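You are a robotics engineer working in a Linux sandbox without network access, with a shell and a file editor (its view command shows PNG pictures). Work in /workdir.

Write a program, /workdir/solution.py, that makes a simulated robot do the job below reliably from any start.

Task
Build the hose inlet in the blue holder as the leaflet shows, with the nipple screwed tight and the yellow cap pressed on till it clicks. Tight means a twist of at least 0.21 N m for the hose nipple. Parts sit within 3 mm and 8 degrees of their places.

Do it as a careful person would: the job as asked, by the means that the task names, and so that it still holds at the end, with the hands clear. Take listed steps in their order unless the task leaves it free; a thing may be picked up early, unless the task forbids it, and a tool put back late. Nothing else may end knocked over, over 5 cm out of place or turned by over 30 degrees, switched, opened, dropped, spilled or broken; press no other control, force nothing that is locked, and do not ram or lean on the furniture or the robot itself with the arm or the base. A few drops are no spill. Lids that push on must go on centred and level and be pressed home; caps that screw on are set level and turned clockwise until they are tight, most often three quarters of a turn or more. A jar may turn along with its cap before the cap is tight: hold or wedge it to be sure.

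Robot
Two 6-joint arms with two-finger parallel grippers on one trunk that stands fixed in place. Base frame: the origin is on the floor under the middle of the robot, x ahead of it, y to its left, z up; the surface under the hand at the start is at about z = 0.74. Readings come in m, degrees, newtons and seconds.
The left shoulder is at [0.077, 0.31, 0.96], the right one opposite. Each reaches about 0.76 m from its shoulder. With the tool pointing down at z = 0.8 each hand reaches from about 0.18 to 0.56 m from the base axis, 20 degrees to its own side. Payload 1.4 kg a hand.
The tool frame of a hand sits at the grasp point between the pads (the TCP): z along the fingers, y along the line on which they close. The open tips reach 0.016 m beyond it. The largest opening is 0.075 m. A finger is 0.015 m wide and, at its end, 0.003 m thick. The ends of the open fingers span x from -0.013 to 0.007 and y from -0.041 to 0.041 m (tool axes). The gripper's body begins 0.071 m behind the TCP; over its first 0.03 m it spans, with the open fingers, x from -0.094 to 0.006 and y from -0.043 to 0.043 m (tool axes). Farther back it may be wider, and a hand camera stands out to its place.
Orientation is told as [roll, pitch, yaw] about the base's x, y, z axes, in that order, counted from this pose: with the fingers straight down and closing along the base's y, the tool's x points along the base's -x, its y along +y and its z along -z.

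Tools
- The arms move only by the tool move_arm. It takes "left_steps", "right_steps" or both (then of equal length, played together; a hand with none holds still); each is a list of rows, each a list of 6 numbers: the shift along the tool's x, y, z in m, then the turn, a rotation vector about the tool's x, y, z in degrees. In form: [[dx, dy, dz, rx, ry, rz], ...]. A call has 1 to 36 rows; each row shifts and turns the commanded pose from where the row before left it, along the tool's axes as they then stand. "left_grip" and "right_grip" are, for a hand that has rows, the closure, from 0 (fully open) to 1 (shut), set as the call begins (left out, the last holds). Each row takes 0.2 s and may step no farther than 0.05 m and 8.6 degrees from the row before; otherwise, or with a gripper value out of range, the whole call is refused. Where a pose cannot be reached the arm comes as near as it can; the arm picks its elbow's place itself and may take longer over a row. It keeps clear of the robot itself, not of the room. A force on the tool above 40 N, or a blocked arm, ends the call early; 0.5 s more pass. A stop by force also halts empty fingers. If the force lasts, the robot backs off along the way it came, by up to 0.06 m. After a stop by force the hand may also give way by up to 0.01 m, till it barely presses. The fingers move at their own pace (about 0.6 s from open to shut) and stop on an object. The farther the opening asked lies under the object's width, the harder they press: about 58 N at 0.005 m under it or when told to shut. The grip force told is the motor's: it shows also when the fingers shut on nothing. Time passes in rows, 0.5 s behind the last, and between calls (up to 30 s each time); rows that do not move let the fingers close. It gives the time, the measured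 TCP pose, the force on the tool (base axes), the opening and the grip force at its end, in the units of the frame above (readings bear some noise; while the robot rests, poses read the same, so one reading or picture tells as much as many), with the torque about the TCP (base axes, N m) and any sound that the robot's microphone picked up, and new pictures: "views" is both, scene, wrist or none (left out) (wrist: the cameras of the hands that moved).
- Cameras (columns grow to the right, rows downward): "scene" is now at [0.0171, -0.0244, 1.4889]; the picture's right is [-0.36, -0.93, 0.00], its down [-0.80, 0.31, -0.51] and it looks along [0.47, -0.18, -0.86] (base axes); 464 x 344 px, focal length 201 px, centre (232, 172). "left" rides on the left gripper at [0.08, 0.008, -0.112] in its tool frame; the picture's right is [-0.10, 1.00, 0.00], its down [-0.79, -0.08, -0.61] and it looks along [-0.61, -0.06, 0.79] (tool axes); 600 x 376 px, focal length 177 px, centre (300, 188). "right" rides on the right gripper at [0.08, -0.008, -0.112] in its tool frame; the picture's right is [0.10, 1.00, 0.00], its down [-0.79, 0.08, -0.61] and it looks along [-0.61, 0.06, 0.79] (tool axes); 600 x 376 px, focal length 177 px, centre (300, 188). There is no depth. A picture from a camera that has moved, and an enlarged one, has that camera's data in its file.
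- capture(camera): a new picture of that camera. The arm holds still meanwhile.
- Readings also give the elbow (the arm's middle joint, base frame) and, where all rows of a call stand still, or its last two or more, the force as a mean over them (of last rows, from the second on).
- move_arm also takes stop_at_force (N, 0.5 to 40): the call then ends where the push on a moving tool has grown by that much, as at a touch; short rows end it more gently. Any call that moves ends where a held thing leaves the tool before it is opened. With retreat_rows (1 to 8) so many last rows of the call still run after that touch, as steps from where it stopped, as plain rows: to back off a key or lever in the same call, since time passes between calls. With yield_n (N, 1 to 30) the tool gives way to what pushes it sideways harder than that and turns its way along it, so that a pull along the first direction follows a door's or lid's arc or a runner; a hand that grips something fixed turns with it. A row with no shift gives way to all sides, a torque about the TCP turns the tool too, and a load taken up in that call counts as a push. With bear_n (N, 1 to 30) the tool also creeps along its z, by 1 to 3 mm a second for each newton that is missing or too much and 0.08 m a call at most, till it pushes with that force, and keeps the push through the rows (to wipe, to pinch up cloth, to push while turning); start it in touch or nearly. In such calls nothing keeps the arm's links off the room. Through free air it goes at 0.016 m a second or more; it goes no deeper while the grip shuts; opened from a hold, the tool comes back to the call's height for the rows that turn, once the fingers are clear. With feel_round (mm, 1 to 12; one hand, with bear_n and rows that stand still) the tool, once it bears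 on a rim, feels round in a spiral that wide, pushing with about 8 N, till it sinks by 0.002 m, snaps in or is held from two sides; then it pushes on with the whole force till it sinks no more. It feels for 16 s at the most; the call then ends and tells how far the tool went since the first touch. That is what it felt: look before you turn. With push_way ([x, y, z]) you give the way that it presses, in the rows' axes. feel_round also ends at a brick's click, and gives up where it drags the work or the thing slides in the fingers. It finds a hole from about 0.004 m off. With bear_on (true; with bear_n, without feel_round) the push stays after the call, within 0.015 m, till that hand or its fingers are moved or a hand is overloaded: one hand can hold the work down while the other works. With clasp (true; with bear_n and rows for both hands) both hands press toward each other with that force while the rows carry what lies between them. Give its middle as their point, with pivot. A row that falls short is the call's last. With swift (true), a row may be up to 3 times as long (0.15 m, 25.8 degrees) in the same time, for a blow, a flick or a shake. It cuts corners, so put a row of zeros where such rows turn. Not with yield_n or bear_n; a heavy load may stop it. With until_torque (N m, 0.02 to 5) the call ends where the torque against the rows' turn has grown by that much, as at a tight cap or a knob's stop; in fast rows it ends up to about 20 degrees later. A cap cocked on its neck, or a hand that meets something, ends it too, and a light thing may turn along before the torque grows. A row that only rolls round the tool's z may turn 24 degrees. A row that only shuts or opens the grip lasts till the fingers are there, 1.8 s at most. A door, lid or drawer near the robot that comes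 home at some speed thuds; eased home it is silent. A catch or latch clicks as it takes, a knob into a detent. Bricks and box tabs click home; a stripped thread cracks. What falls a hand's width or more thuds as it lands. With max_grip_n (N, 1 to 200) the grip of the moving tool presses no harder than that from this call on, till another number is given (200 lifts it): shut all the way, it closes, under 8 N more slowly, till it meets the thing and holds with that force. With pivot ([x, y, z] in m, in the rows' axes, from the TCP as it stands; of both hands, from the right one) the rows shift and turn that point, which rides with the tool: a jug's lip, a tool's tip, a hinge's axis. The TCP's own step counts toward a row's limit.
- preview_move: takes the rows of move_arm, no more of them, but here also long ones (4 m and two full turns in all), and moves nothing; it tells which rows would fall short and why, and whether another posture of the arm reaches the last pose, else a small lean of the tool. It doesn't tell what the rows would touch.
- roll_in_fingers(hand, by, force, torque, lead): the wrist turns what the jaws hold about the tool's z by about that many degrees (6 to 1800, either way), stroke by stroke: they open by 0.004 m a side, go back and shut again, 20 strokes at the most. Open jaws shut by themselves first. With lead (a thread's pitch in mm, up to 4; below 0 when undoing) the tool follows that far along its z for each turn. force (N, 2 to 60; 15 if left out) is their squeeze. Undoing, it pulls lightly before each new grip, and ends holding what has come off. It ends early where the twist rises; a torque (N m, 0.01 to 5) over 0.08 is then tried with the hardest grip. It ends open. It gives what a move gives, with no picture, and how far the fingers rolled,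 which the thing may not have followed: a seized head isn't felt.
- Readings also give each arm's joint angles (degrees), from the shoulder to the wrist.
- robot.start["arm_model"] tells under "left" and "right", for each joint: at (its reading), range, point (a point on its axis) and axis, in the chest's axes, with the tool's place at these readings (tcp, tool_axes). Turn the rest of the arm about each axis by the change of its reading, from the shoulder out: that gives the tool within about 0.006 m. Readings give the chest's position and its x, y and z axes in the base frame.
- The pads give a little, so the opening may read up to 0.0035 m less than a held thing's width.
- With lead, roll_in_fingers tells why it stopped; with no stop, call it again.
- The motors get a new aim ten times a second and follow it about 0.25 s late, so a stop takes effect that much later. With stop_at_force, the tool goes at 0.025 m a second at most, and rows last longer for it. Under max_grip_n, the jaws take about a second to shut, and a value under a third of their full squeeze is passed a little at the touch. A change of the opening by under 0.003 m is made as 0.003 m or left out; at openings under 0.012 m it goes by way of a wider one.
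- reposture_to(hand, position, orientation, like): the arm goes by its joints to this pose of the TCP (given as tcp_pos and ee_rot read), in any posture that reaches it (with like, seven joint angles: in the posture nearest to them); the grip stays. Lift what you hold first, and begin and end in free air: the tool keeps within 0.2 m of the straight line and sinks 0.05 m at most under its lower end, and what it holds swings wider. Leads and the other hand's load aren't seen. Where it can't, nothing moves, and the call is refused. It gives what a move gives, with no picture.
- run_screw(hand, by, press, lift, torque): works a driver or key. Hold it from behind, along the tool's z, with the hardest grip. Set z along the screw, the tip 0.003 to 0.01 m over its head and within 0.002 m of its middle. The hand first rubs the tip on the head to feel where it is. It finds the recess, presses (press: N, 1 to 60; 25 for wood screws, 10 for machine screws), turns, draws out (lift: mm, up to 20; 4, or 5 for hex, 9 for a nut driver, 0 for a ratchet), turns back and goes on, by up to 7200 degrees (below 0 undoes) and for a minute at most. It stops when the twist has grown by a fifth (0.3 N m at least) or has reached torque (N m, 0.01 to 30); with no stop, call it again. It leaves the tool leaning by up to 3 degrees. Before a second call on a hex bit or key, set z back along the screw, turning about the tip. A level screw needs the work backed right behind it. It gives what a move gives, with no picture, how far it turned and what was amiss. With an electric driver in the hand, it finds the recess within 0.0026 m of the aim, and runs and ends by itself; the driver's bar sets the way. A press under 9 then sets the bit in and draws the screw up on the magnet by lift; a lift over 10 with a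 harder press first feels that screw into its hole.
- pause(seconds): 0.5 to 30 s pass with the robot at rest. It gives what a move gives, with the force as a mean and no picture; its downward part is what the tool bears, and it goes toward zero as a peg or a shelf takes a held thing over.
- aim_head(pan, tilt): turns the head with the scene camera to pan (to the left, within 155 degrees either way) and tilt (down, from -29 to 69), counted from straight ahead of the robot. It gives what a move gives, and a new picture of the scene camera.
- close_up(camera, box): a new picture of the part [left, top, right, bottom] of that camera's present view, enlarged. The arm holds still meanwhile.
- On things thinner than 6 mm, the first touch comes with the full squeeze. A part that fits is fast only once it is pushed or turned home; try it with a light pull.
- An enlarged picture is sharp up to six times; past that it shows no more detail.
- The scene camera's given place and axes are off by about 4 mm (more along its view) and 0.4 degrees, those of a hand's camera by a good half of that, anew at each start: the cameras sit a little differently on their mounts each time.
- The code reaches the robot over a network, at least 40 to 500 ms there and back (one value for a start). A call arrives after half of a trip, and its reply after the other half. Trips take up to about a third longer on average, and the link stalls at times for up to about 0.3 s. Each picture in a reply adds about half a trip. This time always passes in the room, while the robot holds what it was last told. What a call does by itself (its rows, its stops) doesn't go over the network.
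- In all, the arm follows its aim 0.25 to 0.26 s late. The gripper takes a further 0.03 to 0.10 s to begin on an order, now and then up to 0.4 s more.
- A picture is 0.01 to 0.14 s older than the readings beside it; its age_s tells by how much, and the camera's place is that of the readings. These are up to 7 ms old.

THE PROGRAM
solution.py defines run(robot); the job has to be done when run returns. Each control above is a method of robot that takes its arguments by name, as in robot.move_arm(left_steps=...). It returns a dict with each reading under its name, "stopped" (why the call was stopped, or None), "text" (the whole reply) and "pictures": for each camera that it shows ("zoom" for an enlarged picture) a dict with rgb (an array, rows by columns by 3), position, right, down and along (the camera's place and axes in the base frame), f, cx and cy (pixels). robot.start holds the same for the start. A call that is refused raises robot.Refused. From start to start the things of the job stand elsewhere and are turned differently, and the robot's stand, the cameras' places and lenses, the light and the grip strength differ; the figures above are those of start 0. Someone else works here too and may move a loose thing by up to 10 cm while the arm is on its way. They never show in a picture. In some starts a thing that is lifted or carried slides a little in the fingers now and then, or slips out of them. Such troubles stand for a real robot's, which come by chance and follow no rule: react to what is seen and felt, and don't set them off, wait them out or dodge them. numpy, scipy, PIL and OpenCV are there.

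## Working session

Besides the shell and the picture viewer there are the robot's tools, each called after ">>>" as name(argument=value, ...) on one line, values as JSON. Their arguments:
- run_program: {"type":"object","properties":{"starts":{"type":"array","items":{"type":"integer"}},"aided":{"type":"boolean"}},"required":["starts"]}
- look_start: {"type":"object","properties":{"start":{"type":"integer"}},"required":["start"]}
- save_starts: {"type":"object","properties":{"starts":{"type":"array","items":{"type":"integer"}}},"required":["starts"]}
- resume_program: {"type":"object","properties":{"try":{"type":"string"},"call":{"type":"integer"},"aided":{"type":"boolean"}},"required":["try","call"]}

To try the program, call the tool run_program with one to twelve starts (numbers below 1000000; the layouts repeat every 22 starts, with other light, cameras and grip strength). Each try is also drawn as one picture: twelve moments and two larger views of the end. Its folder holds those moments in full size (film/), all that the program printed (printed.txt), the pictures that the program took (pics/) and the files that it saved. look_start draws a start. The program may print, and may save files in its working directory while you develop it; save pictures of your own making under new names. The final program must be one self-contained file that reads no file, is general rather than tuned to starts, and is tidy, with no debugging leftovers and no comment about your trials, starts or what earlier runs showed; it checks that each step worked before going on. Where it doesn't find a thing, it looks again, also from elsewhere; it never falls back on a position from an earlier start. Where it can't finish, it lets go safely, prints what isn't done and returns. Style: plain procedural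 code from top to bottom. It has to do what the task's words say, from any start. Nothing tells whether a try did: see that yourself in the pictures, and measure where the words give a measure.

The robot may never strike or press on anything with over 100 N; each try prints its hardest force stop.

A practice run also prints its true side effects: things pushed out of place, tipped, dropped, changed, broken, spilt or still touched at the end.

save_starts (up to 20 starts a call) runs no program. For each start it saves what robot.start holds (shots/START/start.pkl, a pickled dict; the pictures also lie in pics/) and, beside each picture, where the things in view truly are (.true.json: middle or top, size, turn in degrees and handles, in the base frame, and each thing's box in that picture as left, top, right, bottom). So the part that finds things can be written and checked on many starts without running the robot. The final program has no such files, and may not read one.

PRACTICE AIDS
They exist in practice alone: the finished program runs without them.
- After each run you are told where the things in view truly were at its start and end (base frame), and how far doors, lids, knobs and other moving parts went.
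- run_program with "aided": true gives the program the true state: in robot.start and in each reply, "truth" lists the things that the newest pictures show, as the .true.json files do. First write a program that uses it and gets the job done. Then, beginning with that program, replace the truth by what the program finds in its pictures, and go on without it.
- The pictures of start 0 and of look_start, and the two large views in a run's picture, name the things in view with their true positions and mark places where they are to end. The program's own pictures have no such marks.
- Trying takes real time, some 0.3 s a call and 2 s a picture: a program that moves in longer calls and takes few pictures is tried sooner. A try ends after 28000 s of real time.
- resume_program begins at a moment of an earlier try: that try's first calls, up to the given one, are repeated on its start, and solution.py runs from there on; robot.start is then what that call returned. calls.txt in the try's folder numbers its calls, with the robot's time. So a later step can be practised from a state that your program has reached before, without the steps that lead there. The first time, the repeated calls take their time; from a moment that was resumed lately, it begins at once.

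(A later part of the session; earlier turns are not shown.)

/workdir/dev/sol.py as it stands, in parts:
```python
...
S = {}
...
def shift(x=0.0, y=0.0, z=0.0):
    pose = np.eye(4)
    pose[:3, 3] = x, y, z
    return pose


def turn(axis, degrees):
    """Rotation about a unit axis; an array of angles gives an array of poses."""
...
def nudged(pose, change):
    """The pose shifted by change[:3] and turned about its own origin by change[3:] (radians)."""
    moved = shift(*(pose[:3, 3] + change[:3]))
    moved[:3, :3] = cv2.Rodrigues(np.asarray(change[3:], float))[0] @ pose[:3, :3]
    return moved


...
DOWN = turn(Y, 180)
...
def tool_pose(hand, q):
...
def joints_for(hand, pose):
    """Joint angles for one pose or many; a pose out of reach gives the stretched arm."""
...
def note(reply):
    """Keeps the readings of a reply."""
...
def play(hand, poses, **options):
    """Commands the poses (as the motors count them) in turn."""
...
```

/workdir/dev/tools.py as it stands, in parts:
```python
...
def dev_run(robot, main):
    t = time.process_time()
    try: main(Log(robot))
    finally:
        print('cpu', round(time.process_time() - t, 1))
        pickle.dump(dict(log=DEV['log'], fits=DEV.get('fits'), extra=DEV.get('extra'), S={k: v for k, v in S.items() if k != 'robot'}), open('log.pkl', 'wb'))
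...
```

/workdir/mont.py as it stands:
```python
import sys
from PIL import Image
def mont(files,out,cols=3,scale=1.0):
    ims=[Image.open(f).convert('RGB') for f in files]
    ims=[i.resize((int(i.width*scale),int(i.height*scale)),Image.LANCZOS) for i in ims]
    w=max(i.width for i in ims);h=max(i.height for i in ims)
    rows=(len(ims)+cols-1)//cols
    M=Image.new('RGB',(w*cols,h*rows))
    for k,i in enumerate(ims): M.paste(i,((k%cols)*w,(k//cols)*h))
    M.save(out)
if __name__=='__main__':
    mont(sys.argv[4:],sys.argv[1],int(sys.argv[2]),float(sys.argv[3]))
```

```bash
cd /workdir && head -32 runs/014_start1/printed.txt; python mont.py /tmp/a.png 3 0.8 runs/014_start1/fit_02[1-9].jpg; ls runs/014_start1/pics | tail -3; python - <<'E'
import pickle,numpy as np
np.set_printoptions(precision=1,suppress=True,linewidth=200)
D=pickle.load(open('runs/014_start1/log.pkl','rb'))
for i,(n,k,r) in enumerate(D['log']):
    if 48<=i<=86 and n=='move_arm': print(i+1,round(r['t'],1),np.array(k['right_steps']).sum(0)*[1e3,1e3,1e3,1,1,1],len(k['right_steps']),np.array(r['right_tcp_pos'])*1000,np.array(r['right_joint angles']),r['right_wrist_force'])
E
```

```text
  [1] c4 leaflet scene q=0.90 
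  [2] c5 holder scene q=0.87 [ 2.  -0.7 -4.2  0.2  0.7  0.4]
  [3] c6 board scene q=0.86 
  [4] c7 elbow scene q=0.87 
  [5] c7 cap scene q=0.99 
  [6] c7 strainer scene q=0.92 
  [7] c8 nipple scene q=0.88 
  [8] c9 gasket scene q=0.86 
  [9] c11 fingers left q=0.98 [ 4.6 -1.6 -4.   0.3  0.  -0.1]
  [10] c12 holder left q=0.97 [-0.4  0.3 -2.6  0.8  1.7 -0.9]
  [11] c14 holder left q=0.99 [-1.  -0.4  2.5 -0.1  0.  -0.4]
  [12] c16 holder left q=0.92 [ 0.6  0.7  0.8 -0.1 -0.   0.5]
  [13] c18 holder left q=0.93 [-1.2  0.5 -0.7 -0.1  0.3 -0.1]
  [14] c20 holder left q=0.90 [-1.1 -1.1 -0.4 -0.   0.2 -0.5]
  [15] c23 fingers right q=0.95 [-1.   1.   4.5 -0.   0.  -0. ]
  [16] c24 holder right q=0.99 [ 1.5  7.3  3.4 -1.3 -2.   2.4]
  [17] c26 holder right q=0.95 [ 0.7 -2.  -0.2 -0.2  0.1 -0.1]
  [18] c28 holder right q=0.93 [-0.8  1.8  0.3  0.1 -0.   0.2]
  [19] c30 holder right q=0.96 [ 0.7  0.9  2.1 -0.  -0.1  0.2]
  [20] c32 holder right q=0.98 [ 0.3 -1.3 -0.5 -0.1  0.2 -0.1]
STATE cal call 33
  plan elbow cost 0.3 st 1/2 slant 10 from [ 0.423 -0.132  0.783] tilt 10 to [ 0.45 -0.    0.8 ] tilt 10
  [21] c36 elbow right q=0.89 [ 0.9 -3.2 -0.8 -0.2  0.1 -0.2]
  [22] c39 elbow right q=0.82 [ 0.4 -1.5  0.3 -0.3  0.   0.3]
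  c41 at grip: off [-0.1  0.3 -0.1  0.  -0.1  0. ] lead [-0.3 -1.5 -1.7  0.   0.5 -0.1] F [-0.2, 1.3, 0.3] M [-0.01, 0.01, 0.01] gap 0.038 grip 0.1
  c42 gripped: off [-0.   0.2 -0.3  0.2 -0.1 -0.1] lead [-0.4 -1.5 -1.5 -0.2  0.4 -0. ] F [3.8, 2.5, 0.4] M [-0.04, 0.05, -0.02] gap 0.0251 grip 26.8
  [23] c46 held elbow right q=0.88 [ 0.4  0.4 -0.1 -0.3  1.3 -0.4]
  [24] c48 holder right q=0.97 [ 0.3  0.6  0.5 -0.  -0.1  0.1]
  [25] c49 held elbow right q=0.75 [-0.4 -0.6 -0.3  0.3 -0.6 -0.6]
  c61 above: off [-0.7 -0.2  3.9 -0.1 -0.   0.2] lead [ 3.1  1.8  9.   0.8 -0.5 -0.3] F [1.1, 0.0, -2.2] M [0.04, -0.02, 0.01] gap 0.0251 grip 26.6
  [26] c62 holder right q=0.99 [ 0.5 -0.1  0.5  0.1  0.  -0.1]
  [27] c63 held elbow right q=0.76 [ 0.1 -0.1 -0.1  0.2  0.2  0.5]
115_zoom.png
116_zoom.json
116_zoom.png
50 111.9 [ 0.2  1.1 10.7 -0.5 -0.   0.7] 4 [448.8   4.8 823.7] [38.1 56.3  0.  56.1 58.  98.9 35.6] [-0.2, 0.3, -1.0]
51 113.5 [-0.3  0.4  0.3 -0.2  0.3 -0. ] 3 [448.6   4.6 823.9] [38.  56.5  0.  55.8 58.3 98.6 35.6] [-2.0, -1.7, -1.6]
52 115.0 [-0.4  0.5  0.5 -0.1  0.1 -0.1] 3 [450.2   5.5 823.8] [38.  56.9  0.  55.  58.6 98.6 35.6] [-0.1, -0.6, -0.7]
53 116.5 [ 0.7 -0.1  0.2 -0.1  0.1 -0.1] 3 [448.9   6.3 823.1] [38.1 56.9  0.  55.2 58.5 98.4 35.4] [-2.0, -0.5, -1.5]
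54 118.1 [-0.3 -0.7 -0.1  0.  -0.   0.1] 3 [449.8   5.4 823.1] [38.  56.9  0.  55.2 58.5 98.4 35.4] [0.4, 0.3, -1.4]
55 119.6 [ 0.3 -0.  -0.2  0.  -0.  -0. ] 3 [449.8   5.4 823.1] [38.  56.9  0.  55.2 58.5 98.4 35.4] [0.5, -0.6, -1.6]
56 121.1 [ 0.3 -0.  -0.2  0.  -0.  -0. ] 3 [449.8   5.3 823.1] [38.  56.9  0.  55.2 58.5 98.4 35.4] [1.1, -0.6, -1.3]
57 122.7 [ 0.3  0.  -0.2  0.  -0.1 -0. ] 3 [448.6   4.1 821. ] [37.9 56.8  0.  55.7 58.2 98.4 35.4] [0.2, 0.4, -1.6]
58 124.3 [-0.9  0.8 -1.4 -0.  -0.1 -0. ] 3 [449.5   4.2 822.7] [37.9 56.9  0.  55.2 58.7 98.4 35.4] [-2.0, -1.9, -0.7]
59 125.8 [-0.   0.8 -0.4 -0.  -0.1 -0. ] 3 [449.3   5.2 821.8] [38.  56.8  0.  55.6 58.2 98.5 35.4] [-5.1, -3.8, -2.6]
60 127.3 [-0.3  0.1 -1.  -0.   0.   0.1] 3 [449.    5.5 822.2] [38.1 56.7  0.  55.6 58.2 98.6 35.4] [1.1, 1.7, -1.4]
61 128.8 [-0.4 -0.2 -0.7 -0.1 -0.   0.1] 3 [448.7   5.1 822.2] [38.1 56.7  0.  55.6 58.3 98.6 35.4] [1.1, 0.0, -2.2]
64 131.7 [-0.8  0.1  0.8 -0.2 -0.2 -0.2] 3 [449.7   5.  823.5] [38.  56.8  0.  55.3 58.5 98.6 35.4] [-0.8, -0.3, -2.0]
65 133.2 [ 0.3  0.2  1.3 -0.2 -0.1 -0.3] 3 [449.3   5.6 821.6] [38.  56.7  0.  55.9 57.7 98.2 35. ] [0.6, 0.1, -1.0]
66 134.7 [-0.3 -0.3  0.1  0.1 -0.1 -0.1] 3 [449.3   5.2 820.3] [38.  56.5  0.  56.4 57.3 98.4 35. ] [0.6, 1.3, -0.6]
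67 136.2 [-0.5 -0.  -0.8  0.  -0.  -0. ] 3 [449.3   4.9 820.4] [38.  56.5  0.  56.4 57.3 98.4 35. ] [0.1, 0.7, -1.9]
68 137.8 [-0.5  0.2 -0.7 -0.1 -0.  -0.1] 3 [449.8   5.7 822.3] [38.  56.5  0.  56.  57.6 98.4 35. ] [-0.6, -0.2, -0.9]
69 139.4 [ 0.2 -0.3  0.5  0.   0.1 -0. ] 3 [450.2   5.3 822.3] [38.  56.5  0.  56.  57.6 98.4 34.9] [-0.5, 0.5, -2.2]
70 140.9 [ 0.4 -0.   0.4  0.   0.1 -0.1] 3 [449.8   4.9 821.8] [38.  56.5  0.  56.1 57.6 98.4 34.8] [0.2, -0.5, -1.9]
71 142.5 [ 0.5  0.2  2.2 -0.  -0.  -0. ] 3 [450.4   5.  821.5] [37.9 56.5  0.  56.2 57.4 98.4 34.8] [0.7, 0.7, -0.7]
72 144.0 [ 0.9  0.2  1.9  0.   0.1 -0. ] 3 [450.8   5.8 821.3] [38.  56.6  0.  56.2 57.2 98.4 34.8] [0.4, 0.7, -0.9]
73 145.5 [ 1.7 -0.4  3.4  0.1  0.2 -0. ] 3 [450.3   5.2 817.4] [38.  56.5  0.  57.1 56.3 98.4 34.8] [0.7, 0.1, -0.7]
74 147.0 [ 0.5  0.   0.5  0.1  0.1 -0. ] 3 [449.3   4.7 817.2] [38.  56.9  0.  56.4 57.2 98.4 34.9] [-1.9, -0.4, -1.2]
75 148.5 [ 0.1  0.4  1.9 -0.1 -0.1  0.1] 3 [450.2   5.8 816.5] [38.  56.9  0.  56.5 56.7 98.4 34.9] [0.5, -0.1, -2.2]
76 150.0 [ 0.7 -0.4  1.3  0.1  0.1  0.1] 3 [450.3   5.8 816.3] [38.  56.9  0.  56.6 56.6 98.4 34.9] [-0.5, 0.6, -1.0]
77 151.6 [ 1.1 -0.4  2.6  0.1  0.1  0.1] 3 [449.1   5.  811.3] [38.  56.9  0.  57.8 55.5 98.4 34.9] [0.1, 0.1, -0.7]
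78 153.1 [-0.6  0.1 -0.7 -0.   0.   0.1] 3 [449.8   5.2 812.2] [38.  57.1  0.  57.3 55.9 98.4 34.9] [-1.2, -1.2, -0.2]
79 154.6 [ 0.3  0.   1.1 -0.   0.   0.1] 3 [449.8   5.4 811.9] [38.  57.1  0.  57.3 55.9 98.4 34.9] [-1.2, -0.6, -1.6]
80 156.1 [ 0.3 -0.1  0.9 -0.   0.   0.1] 3 [449.8   5.2 810.5] [38.  57.2  0.  57.6 55.5 98.4 34.9] [0.4, 0.0, -1.2]
81 157.7 [ 0.4  0.1  1.4 -0.   0.   0.1] 3 [449.8   5.  810.2] [38.  57.2  0.  57.6 55.5 98.4 35.1] [-1.0, -0.1, -1.1]
82 159.2 [ 0.3  0.2  1.1 -0.  -0.1 -0.2] 3 [449.5   5.4 806.6] [38.  57.5  0.  57.9 55.  98.4 35.1] [-0.5, 0.1, -0.7]
83 160.8 [ 0.2 -0.1  1.5 -0.1 -0.1 -0.1] 3 [450.    5.2 806.5] [38.  57.5  0.  57.9 54.9 98.4 34.7] [-0.5, 1.1, 0.0]
84 162.3 [0.5 0.1 1.3 0.  0.  0.1] 3 [449.7   5.6 806.5] [38.  57.4  0.  57.9 54.8 98.4 34.7] [0.6, 0.3, 0.6]
85 163.9 [ 0.7 -0.3  3.   0.   0.   0.1] 3 [449.9   5.3 806.3] [38.  57.4  0.  58.1 54.7 98.4 34.9] [1.8, 2.8, 2.8]
86 165.4 [ 0.8 -0.   2.7  0.   0.1 -0. ] 3 [449.6   5.7 806.2] [38.  57.4  0.  58.1 54.7 98.4 34.9] [2.4, 2.3, 3.3]
```

View /tmp/a.png

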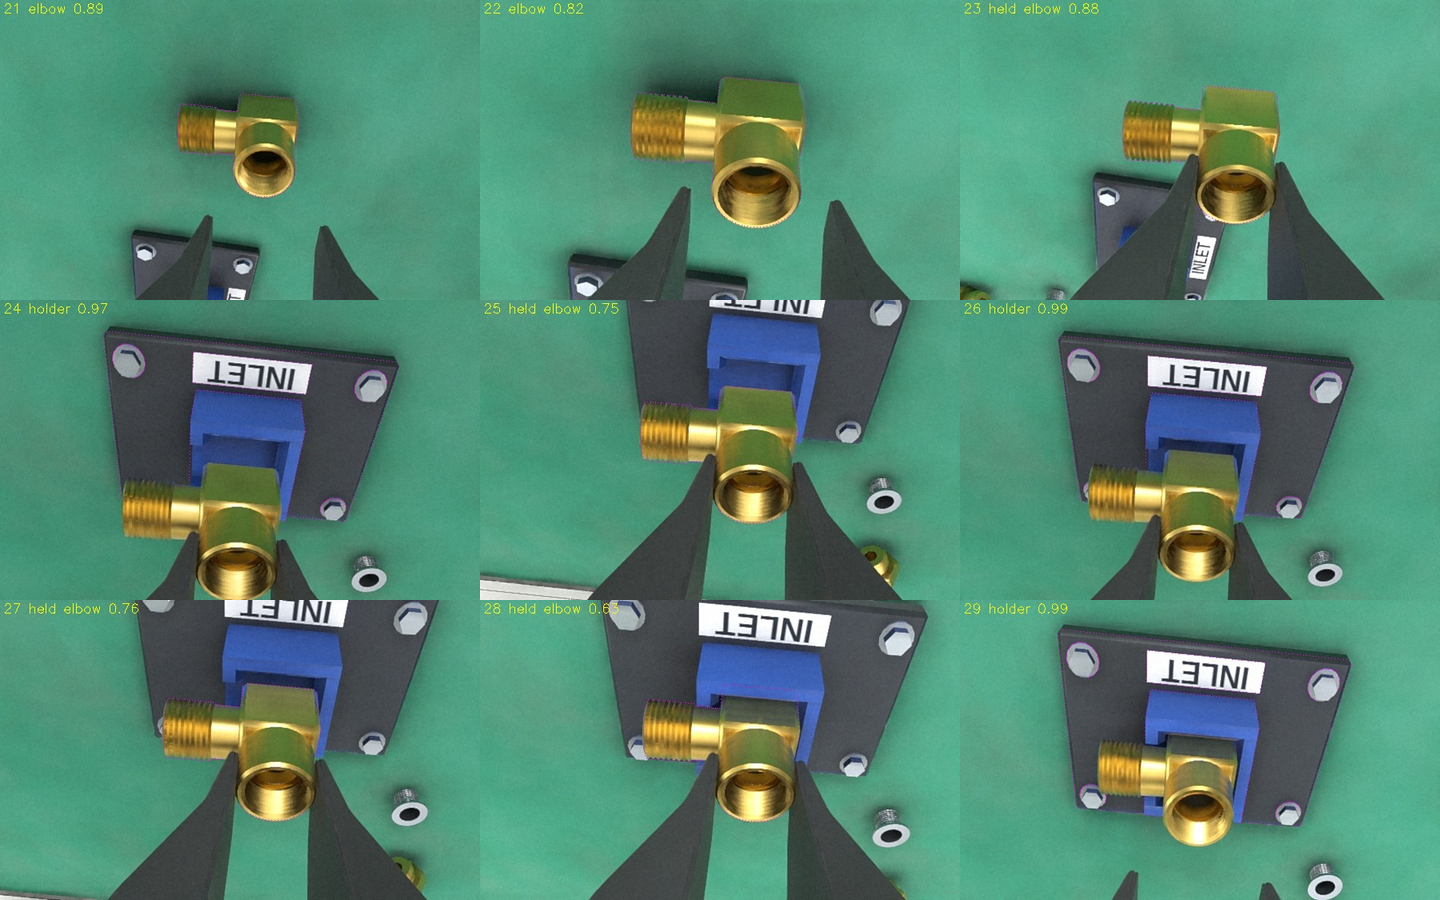

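```bash
cd /workdir && cat > dev/lag.py <<'E'
import sys; sys.path.insert(0,'dev')
from sol import *
np.set_printoptions(precision=2,suppress=True,linewidth=200)
D=pickle.load(open(sys.argv[1]+'/log.pkl','rb')); hand=sys.argv[2]; a,b=int(sys.argv[3]),int(sys.argv[4])
aim=D['S']['aim'][hand]; out=[]
for i in range(len(D['log'])-1,a-2,-1):
    n,k,r=D['log'][i]
    if n!='move_arm' or hand+'_steps' not in k: continue
    roll,pitch,yaw=r[hand+'_ee_rot']; R=shift(*r[hand+'_tcp_pos'])@turn(Z,yaw)@turn(Y,pitch)@turn(X,roll)@DOWN
    q=np.delete(r[hand+'_joint angles'],2)
    if i<b: out.append((i+1,joints_for(hand,aim),q,joints_for(hand,R),aim[:3,3]*1000,R[:3,3]*1000))
    for row in k[hand+'_steps'][::-1]:
        aim=aim@inv(nudged(np.eye(4),np.r_[row[:3],np.radians(row[3:])]))
out=out[::-1]
for p,o in zip(out,out[1:]): print(o[0],'daim',o[1]-p[1],'dq',o[2]-p[2],'lag',o[1]-o[3])
E
python dev/lag.py runs/014_start1 right 35 86; grep -n "" runs/014_start1/calls.txt | sed -n '50,52p'; python - <<'E'
import pickle
D=pickle.load(open('/workdir/runs/014_start1/log.pkl','rb')); print(D['log'][56][2]['text'])
E
```

```text
37 daim [-0.49  2.74  2.3  -4.94 -0.08 -0.54] dq [-0.5  2.3  1.9 -4.5  0.  -0.4] lag [-0.18  0.5  -0.12  0.3  -0.18 -0.44]
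38 daim [-0.13  0.55  0.25 -0.25 -0.11 -0.17] dq [-0.1  0.7  0.2  0.  -0.1 -0.5] lag [-0.18  0.33  0.02 -0.01 -0.17 -0.06]
40 daim [-0.15  1.58  1.27 -3.19 -0.03 -0.09] dq [-0.1  1.7  1.2 -3.2  0.  -0.1] lag [-0.26  0.24  0.08 -0.01 -0.2  -0.13]
41 daim [-0.1   0.01  0.07  0.03 -0.03 -0.08] dq [ 0.   0.   0.1 -0.1  0.  -0.1] lag [-0.27  0.33 -0.15  0.23 -0.23 -0.11]
42 daim [ 0.  0. -0.  0.  0.  0.] dq [-0.1  0.   0.1 -0.1 -0.2  0. ] lag [-0.18  0.35 -0.22  0.35 -0.04 -0.14]
43 daim [ 0.   -0.81 -0.44  1.25  0.    0.  ] dq [ 0.  -0.1  0.   0.9  0.   0. ] lag [-0.18 -0.53 -0.5   0.57 -0.03 -0.11]
44 daim [-0.01 -0.83 -0.35  0.35  0.02  0.03] dq [-0.1 -0.1 -0.9  1.2  0.1 -0.1] lag [-0.18 -1.16 -0.04 -0.23 -0.07 -0.05]
45 daim [ 0.   -4.28 -2.81  6.05 -0.04  0.06] dq [-0.1 -4.8 -2.   5.1 -0.1  0.1] lag [-0.03 -0.67 -0.78  0.58 -0.03  0.02]
47 daim [ 10.9   22.38 -39.6   13.59  16.81 105.7 ] dq [ 11.   22.2 -40.6  14.6  16.7 105.6] lag [-0.15 -0.49  0.13 -0.25  0.05  0.03]
50 daim [-0.25  0.63  1.24 -2.2  -0.43  0.44] dq [-0.2  0.2  2.2 -2.9 -0.1  0.6] lag [-0.23 -0.01 -0.92  0.5  -0.3  -0.07]
51 daim [-0.1   0.34 -0.58  0.34 -0.33 -0.09] dq [-0.1  0.2 -0.3  0.3 -0.3  0. ] lag [-0.24  0.17 -1.15  0.47 -0.37 -0.19]
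52 daim [-0.03  0.23 -0.33  0.07 -0.15 -0.11] dq [ 0.   0.4 -0.8  0.3  0.   0. ] lag [-0.21 -0.11 -0.55  0.18 -0.43 -0.23]
53 daim [ 0.01 -0.13  0.32 -0.18 -0.08 -0.06] dq [ 0.1  0.   0.2 -0.1 -0.2 -0.2] lag [-0.33 -0.13 -0.6   0.25 -0.36 -0.22]
54 daim [-0.07 -0.05  0.06  0.    0.02 -0.01] dq [-0.1  0.   0.   0.   0.   0. ] lag [-0.26 -0.22 -0.45  0.22 -0.33 -0.18]
55 daim [ 0.03 -0.08  0.11 -0.02  0.03  0.02] dq [0. 0. 0. 0. 0. 0.] lag [-0.23 -0.3  -0.34  0.2  -0.3  -0.16]
56 daim [ 0.03 -0.08  0.11 -0.02  0.03  0.02] dq [0. 0. 0. 0. 0. 0.] lag [-0.17 -0.47 -0.06  0.02 -0.21 -0.12]
57 daim [ 0.05 -0.14  0.23 -0.13  0.07  0.04] dq [-0.1 -0.1  0.5 -0.3  0.   0. ] lag [-0.11 -0.35 -0.78  0.46 -0.16 -0.09]
58 daim [ 0.05  0.05 -0.45  0.27  0.06  0.03] dq [ 0.   0.1 -0.5  0.5  0.   0. ] lag [ 0.   -0.47 -0.54  0.2  -0.09 -0.01]
59 daim [ 0.1  -0.07  0.05 -0.1   0.07  0.07] dq [ 0.1 -0.1  0.4 -0.5  0.1  0. ] lag [-0.05 -0.51 -0.75  0.49 -0.15  0.04]
60 daim [-0.01 -0.05 -0.15  0.18 -0.02  0.05] dq [ 0.1 -0.1  0.   0.   0.1  0. ] lag [-0.13 -0.6  -0.73  0.49 -0.24  0.11]
61 daim [-0.06 -0.08 -0.03  0.05 -0.07  0.07] dq [0.  0.  0.  0.1 0.  0. ] lag [-0.18 -0.52 -1.05  0.68 -0.31  0.19]
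64 daim [-0.07 -0.09  0.32 -0.54 -0.1  -0.32] dq [-0.1  0.1 -0.3  0.2  0.   0. ] lag [-0.16 -0.59 -0.47  0.01 -0.39 -0.13]
65 daim [ 0.   -0.1   0.5  -0.57 -0.1  -0.3 ] dq [ 0.  -0.1  0.6 -0.8 -0.4 -0.4] lag [-0.14 -0.66 -0.47  0.04 -0.13 -0.1 ]
66 daim [ 0.01 -0.06  0.11 -0.12  0.16 -0.07] dq [ 0.  -0.2  0.5 -0.4  0.2  0. ] lag [-0.16 -0.56 -0.96  0.48 -0.16 -0.09]
67 daim [-0.01  0.07 -0.34  0.28  0.03 -0.02] dq [0. 0. 0. 0. 0. 0.] lag [-0.17 -0.51 -1.24  0.65 -0.23 -0.22]
68 daim [-0.01  0.05 -0.29  0.2  -0.04 -0.09] dq [ 0.   0.  -0.4  0.3  0.   0. ] lag [-0.21 -0.45 -1.1   0.57 -0.23 -0.22]
69 daim [-0.03  0.04  0.04 -0.   -0.01 -0.03] dq [ 0.   0.   0.   0.   0.  -0.1] lag [-0.17 -0.43 -1.02  0.54 -0.24 -0.28]
70 daim [ 0.02  0.03  0.06 -0.02 -0.02 -0.05] dq [ 0.   0.   0.1  0.   0.  -0.1] lag [-0.16 -0.44 -1.02  0.48 -0.27 -0.25]
71 daim [ 0.02  0.1   0.32 -0.45 -0.02  0.01] dq [-0.1  0.   0.1 -0.2  0.   0. ] lag [-0.1  -0.33 -0.78  0.25 -0.26 -0.19]
72 daim [ 0.04  0.11  0.26 -0.28  0.    0.05] dq [ 0.1  0.1  0.  -0.2  0.   0. ] lag [-0.11 -0.19 -0.63  0.26 -0.3  -0.17]
73 daim [ 0.01  0.23  0.41 -0.38 -0.04  0.03] dq [ 0.  -0.1  0.9 -0.9  0.   0. ] lag [-0.07 -0.03 -0.98  0.64 -0.27 -0.11]
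74 daim [ 0.03  0.18 -0.21  0.22  0.02  0.05] dq [ 0.   0.4 -0.7  0.9  0.   0.1] lag [-0.06 -0.18 -0.61  0.11 -0.26 -0.06]
75 daim [ 0.01  0.02  0.4  -0.58  0.01  0.05] dq [ 0.   0.   0.1 -0.5  0.   0. ] lag [-0.09 -0.16 -0.39  0.06 -0.26 -0.  ]
76 daim [-0.02  0.02  0.27 -0.2   0.    0.05] dq [ 0.   0.   0.1 -0.1  0.   0. ] lag [-0.1  -0.17 -0.1  -0.12 -0.25  0.06]
77 daim [-0.01  0.08  0.48 -0.46  0.    0.06] dq [ 0.   0.   1.2 -1.1  0.   0. ] lag [-0.14 -0.1  -0.73  0.4  -0.28  0.08]
78 daim [-0.03  0.08 -0.34  0.26 -0.01  0.03] dq [ 0.   0.2 -0.5  0.4  0.   0. ] lag [-0.13 -0.18 -0.58  0.32 -0.28  0.15]
79 daim [-0.    0.05  0.19 -0.23 -0.01  0.06] dq [0. 0. 0. 0. 0. 0.] lag [-0.15 -0.19 -0.35  0.11 -0.3   0.19]
80 daim [-0.01  0.01  0.21 -0.22 -0.01  0.04] dq [ 0.   0.1  0.3 -0.4  0.   0. ] lag [-0.14 -0.22 -0.38  0.17 -0.31  0.25]
81 daim [-0.    0.06  0.21 -0.27 -0.01  0.06] dq [0.  0.  0.  0.  0.  0.2] lag [-0.07 -0.19 -0.18 -0.13 -0.24 -0.03]
82 daim [ 0.05  0.04  0.2  -0.3   0.04 -0.18] dq [ 0.   0.3  0.3 -0.5  0.   0. ] lag [-0.11 -0.45 -0.25  0.08 -0.28 -0.2 ]
83 daim [-0.01  0.    0.34 -0.44 -0.01 -0.17] dq [ 0.   0.   0.  -0.1  0.  -0.4] lag [-0.1  -0.41 -0.01 -0.14 -0.28  0.07]
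84 daim [ 0.01  0.05  0.23 -0.27  0.    0.14] dq [ 0.  -0.1  0.  -0.1  0.   0. ] lag [-0.15 -0.36  0.24 -0.42 -0.28  0.15]
85 daim [-0.04  0.14  0.43 -0.56  0.    0.1 ] dq [ 0.   0.   0.2 -0.1  0.   0.2] lag [-0.13 -0.05  0.3  -0.67 -0.28  0.12]
86 daim [ 0.    0.27  0.15 -0.32 -0.01  0.  ] dq [0. 0. 0. 0. 0. 0.] lag [-0.19  0.21  0.44 -0.96 -0.28  0.16]
50:50 111.9 s move_arm
51:51 113.5 s move_arm
52:52 115.0 s move_arm
t: 122.7
left_tcp_pos: [0.205, 0.5437, 0.9716]
left_ee_rot: [-0.9, 1.9, 43.9]
left_wrist_force: [-0.4, 0.8, 0.3]
left_mean force: [0.04, 0.27, 0.0]
left_moment: [-0.01, -0.02, 0.0]
left_finger_gap: 0.0749
left_gripper_force: 0.0
left_joint angles: [-57.4, 13.7, 0.0, 91.5, 76.9, 89.6, -13.5]
left_elbow: [0.1049, 0.3702, 1.2158]
right_tcp_pos: [0.4486, 0.0041, 0.821]
right_ee_rot: [-1.4, -12.4, 2.0]
right_wrist_force: [0.2, 0.4, -1.6]
right_mean force: [0.9, 0.97, -1.41]
right_moment: [0.03, 0.02, 0.0]
right_finger_gap: 0.0251
right_gripper_force: 26.5
right_joint angles: [37.9, 56.8, 0.0, 55.7, 58.2, 98.4, 35.4]
right_elbow: [0.25, -0.152, 1.1043]
right joints allow a turn about the tool's z of: [80.0, -160.0]
chest position: [-0.0, 0.0001, 0.9602]
chest axes: [[1.0, 0.0, 0.0], [0.0, 1.0, 0.0], [0.0, 0.0, 1.0]]
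head pan, tilt: [-3.0, 58.1]
```

```bash
cd /workdir && cat > solution.py <<'E'
import numpy as np
np.set_printoptions(precision=1,suppress=True,linewidth=200)
def run(robot):
    last=[np.array(robot.start['right_tcp_pos'])*1000]; p0=last[0]
    def go(d,n,still):
        r=robot.move_arm(right_steps=[list(np.array(d)/1000/n)+[0,0,0]]*n+[[0]*6]*still)
        p=np.array(r['right_tcp_pos'])*1000; out=p-last[0]; last[0]=p; return out
    print('still',[go([0,0,0],1,0) for _ in range(5)])
    for n,still in ((1,2),(6,0),(1,0)):
        print('ramp',n,still)
        for d in (1,-1):
            print(' z',d,' '.join(str(go([0,0,d*0.7],n,still)) for _ in range(6)))
        for d in (1,-1):
            print(' x',d,' '.join(str(go([d*0.5,0,0],n,still)) for _ in range(5)))
        print('still',' '.join(str(go([0,0,0],1,0)) for _ in range(3)))
E
```

```text
(no output)
```

>>> resume_program(try="014_start1", call=49)

```text
start 1: the program ran to its end; ended at 234 s after 80 calls; force stops 0; side effects: inlet elbow is still touched; picture: runs/015_start1/film.png
truly, at the start (base frame, m): inlet elbow middle [0.436, -0.133, 0.761], turned 6.0 degrees; fibre gasket middle [0.453, 0.225, 0.761], turned -93.0 degrees; hose nipple middle [0.592, 0.094, 0.753], turned 118.0 degrees; dust cap middle [0.329, 0.039, 0.75], turned -76.0 degrees; inlet parts board middle [0.453, 0.225, 0.751], turned -93.0 degrees
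truly, at the end (base frame, m): inlet elbow middle [0.447, -0.014, 0.808], turned -90.0 degrees; mesh strainer middle [0.519, 0.075, 0.747], turned -54.0 degrees; fibre gasket middle [0.453, 0.225, 0.761], turned -93.0 degrees; hose nipple middle [0.592, 0.094, 0.753], turned 118.0 degrees; dust cap middle [0.329, 0.039, 0.75], turned -76.0 degrees; inlet parts board middle [0.453, 0.225, 0.751], turned -93.0 degrees; leaflet middle [0.748, -0.024, 0.873], turned -93.0 degrees
still [array([0., 0., 0.]), array([0., 0., 0.]), array([0. , 0.1, 0. ]), array([0., 0., 0.]), array([ 0. ,  0. , -0.1])]
ramp 1 2
 z 1 [ 0.6 -0.1 -0.6] [ 0.4  0.  -0.9] [ 0.2 -0.1 -0.3] [-1.  -0.9 -2.5] [0.  0.3 0.1] [0.6 0.7 0. ]
 z -1 [ 0.1 -0.2  0. ] [-0.2  0.2  0.1] [-0.6 -0.3 -0.1] [0. 0. 0.] [-0.1  0.   0.1] [-0.6 -0.4  0. ]
 x 1 [ 0.1 -0.3 -0.2] [-1.3 -0.3 -1.1] [-0.3 -0.4  0.2] [0.1 0.  0.2] [0. 0. 0.]
 x -1 [-0.2  0.   0.1] [0. 0. 0.] [0.3 0.1 0.7] [0.1 0.  0.1] [0.4 0.  0.5]
still [0. 0. 0.] [0.  0.  0.1] [0.  0.1 0. ]
ramp 6 0
 z 1 [1.5 0.3 2. ] [0.7 0.4 0.4] [-0.4  0.  -0.7] [ 0.1 -0.2  0. ] [ 0.8  1.2 -0.1] [ 0.4 -0.4  0. ]
 z -1 [-0.3  0.3 -0.1] [-1.5 -0.8 -1.4] [ 0.1 -0.1 -0.1] [ 0.2 -0.4  0. ] [-0.4  0.3  0.5] [ 0.2  0.1 -0.1]
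 x 1 [0. 0. 0.] [-1.1 -0.5 -1. ] [-0.8  0.5 -0.5] [ 0.2 -0.5 -0.4] [-0.8 -0.1 -0.3]
 x -1 [ 0.3 -0.2  1.5] [0.  0.  0.1] [-0.1  0.4  0.1] [1.5 1.  2.7] [ 0.3 -0.8  0. ]
still [0. 0. 0.] [0. 0. 0.] [0. 0. 0.]
ramp 1 0
 z 1 [0.1 0.  0. ] [ 0.7 -0.1 -0.1] [0.1 0.3 0. ] [-0.1  0.1 -1. ] [0. 0. 0.] [ 0.4  0.2 -0.7]
 z -1 [ 0.  -0.1 -0.1] [ 0.   0.  -0.2] [ 0.6 -0.2  0.7] [-1.2 -0.4 -1.4] [-0.2 -0.2  0.1] [0. 0. 0.]
 x 1 [ 0.2 -0.3  0.2] [-1.   0.7 -0.5] [-1.4  0.1 -0.9] [ 0.2 -0.3 -0.4] [-0.8 -0.1 -0.1]
 x -1 [ 0.2 -0.3 -0.1] [ 0.3 -0.2  0.5] [0. 0. 0.] [ 0.6 -0.3  0.4] [1.7 1.1 2.9]
still [0. 0. 0.] [0.1 0.  0. ] [0. 0. 0.]
```

```bash
cd /workdir && cat >> dev/tools.py <<'E'
def resume(robot, path):
    S.clear(); S.update(pickle.load(open('/workdir/runs/' + path, 'rb'))); S['robot'] = robot
E
python - <<'E'
import sys; sys.path.insert(0,'/workdir/dev')
from sol import *
D=pickle.load(open('/workdir/runs/014_start1/log.pkl','rb')); hand='right'
aim=D['S']['aim'][hand]
for i in range(len(D['log'])-1,48,-1):
    n,k,r=D['log'][i]
    if n!='move_arm' or hand+'_steps' not in k: continue
    for row in k[hand+'_steps'][::-1]: aim=aim@inv(nudged(np.eye(4),np.r_[row[:3],np.radians(row[3:])]))
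D['S']['aim'][hand]=aim; pickle.dump(D['S'],open('/workdir/runs/014_start1/state_49.pkl','wb'))
E
cat > dev/exp5.py <<'E'
def main(robot):
    resume(robot,'014_start1/state_49.pkl'); h='right'; note(robot.start)
    np.set_printoptions(precision=1,suppress=True,linewidth=200)
    q=joints_for(h,S['aim'][h]); q0=q.copy(); m0=S['joints'][h].copy()
    for j in (2,3,1):
        print('joint',j)
        rows=[]
        for d in [0.1]*12+[-0.1]*18+[0.1]*6:
            q[j]+=d; play(h,[tool_pose(h,q)]); rows.append(np.r_[(q-q0)[j],(S['joints'][h]-m0)[1:4]])
        for r in np.array(rows).T: print(' '.join(f'{v*10:3.0f}' for v in r))
def run(robot): dev_run(robot,main)
E
cat src/*.py dev/tools.py dev/exp5.py > solution.py
```

```text
(no output)
```

>>> resume_program(try="014_start1", call=49)

```text
start 1: the program ran to its end; ended at 237 s after 108 calls; force stops 0; side effects: inlet elbow is still touched; picture: runs/016_start1/film.png
truly, at the start (base frame, m): inlet elbow middle [0.436, -0.133, 0.761], turned 6.0 degrees; fibre gasket middle [0.453, 0.225, 0.761], turned -93.0 degrees; hose nipple middle [0.592, 0.094, 0.753], turned 118.0 degrees; dust cap middle [0.329, 0.039, 0.75], turned -76.0 degrees; inlet parts board middle [0.453, 0.225, 0.751], turned -93.0 degrees
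truly, at the end (base frame, m): inlet elbow middle [0.447, -0.015, 0.807], turned -90.0 degrees; mesh strainer middle [0.519, 0.075, 0.747], turned -54.0 degrees; fibre gasket middle [0.453, 0.225, 0.761], turned -93.0 degrees; hose nipple middle [0.592, 0.094, 0.753], turned 118.0 degrees; inlet parts board middle [0.453, 0.225, 0.751], turned -93.0 degrees; leaflet middle [0.748, -0.024, 0.873], turned -93.0 degrees
joint 2
  1   2   3   4   5   6   7   8   9  10  11  12  11  10   9   8   7   6   5   4   3   2   1   0  -1  -2  -3  -4  -5  -6  -5  -4  -3  -2  -1   0
 -1   0   0  -1  -1   1   0   0   0  -1  -1  -2  -1  -1  -2  -2  -2  -2   1   1   1   0   1   1   2   2   2   3   3   3   3   3   3   2   2   2
  3   7   7  16  16   9  11  19  21  25  24  27  26  26  22  21  17  17  10  13  11   6   3   3   0   4  -1  -7  -7 -11  -8  -8  -8   3   1   2
 -2  -4  -4  -9 -10  -2  -5  -9 -11 -13 -10 -12 -12 -12  -9  -9  -6  -6  -5  -5  -5  -3  -1  -1  -3  -4  -1   2   2   5   2   2   2  -5  -2  -4
joint 3
  1   2   3   4   5   6   7   8   9  10  11  12  11  10   9   8   7   6   5   4   3   2   1   0  -1  -2  -3  -4  -5  -6  -5  -4  -3  -2  -1   0
  2   2  -2  -1  -2  -2  -3  -2  -2  -2  -2  -3  -3  -3  -1  -2  -2  -1  -2  -1  -2  -1   0   0   0   0   1   1   1  -2  -2  -2  -2  -5  -4  -4
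  7   7  14   8  13  13  10   9  12   8  11  10  10  10   5   5   6   4   4   4   5   5   1   9   6   6   1   2   2  12  11  12  12  18  10  14
 -6  -4  -7  -1  -3  -3   0   0  -1   3   3   4   4   4   6   5   3   4   2   2   0   0   1  -7  -5  -5  -3  -3  -3 -13 -13 -14 -14 -13  -9 -12
joint 1
  1   2   3   4   5   6   7   8   9  10  11  12  11  10   9   8   7   6   5   4   3   2   1   0  -1  -2  -3  -4  -5  -6  -5  -4  -3  -2  -1   0
 -4   1   1   0   0   0   1   4   5   5   5   9   9   9   9   9   9   9   2   2   2   2   2   2   2   2   1   1  -4  -4  -4  -4  -4  -5  -5  -5
 14   4   4   8  12  13  16   8   8  12  13   7   7   7   7   7   3   1  15  11   9   5   1   3   1  -1  -3  -1  11  10   9   7   7   7  12  14
-12  -2  -2  -5  -9 -10 -12  -4  -4  -9 -10  -5  -7  -7  -5  -6  -2  -1 -10  -7  -5  -3  -1  -4  -1   1   2   2  -8  -8  -7  -4  -6  -6 -10 -12
cpu 0.3
```

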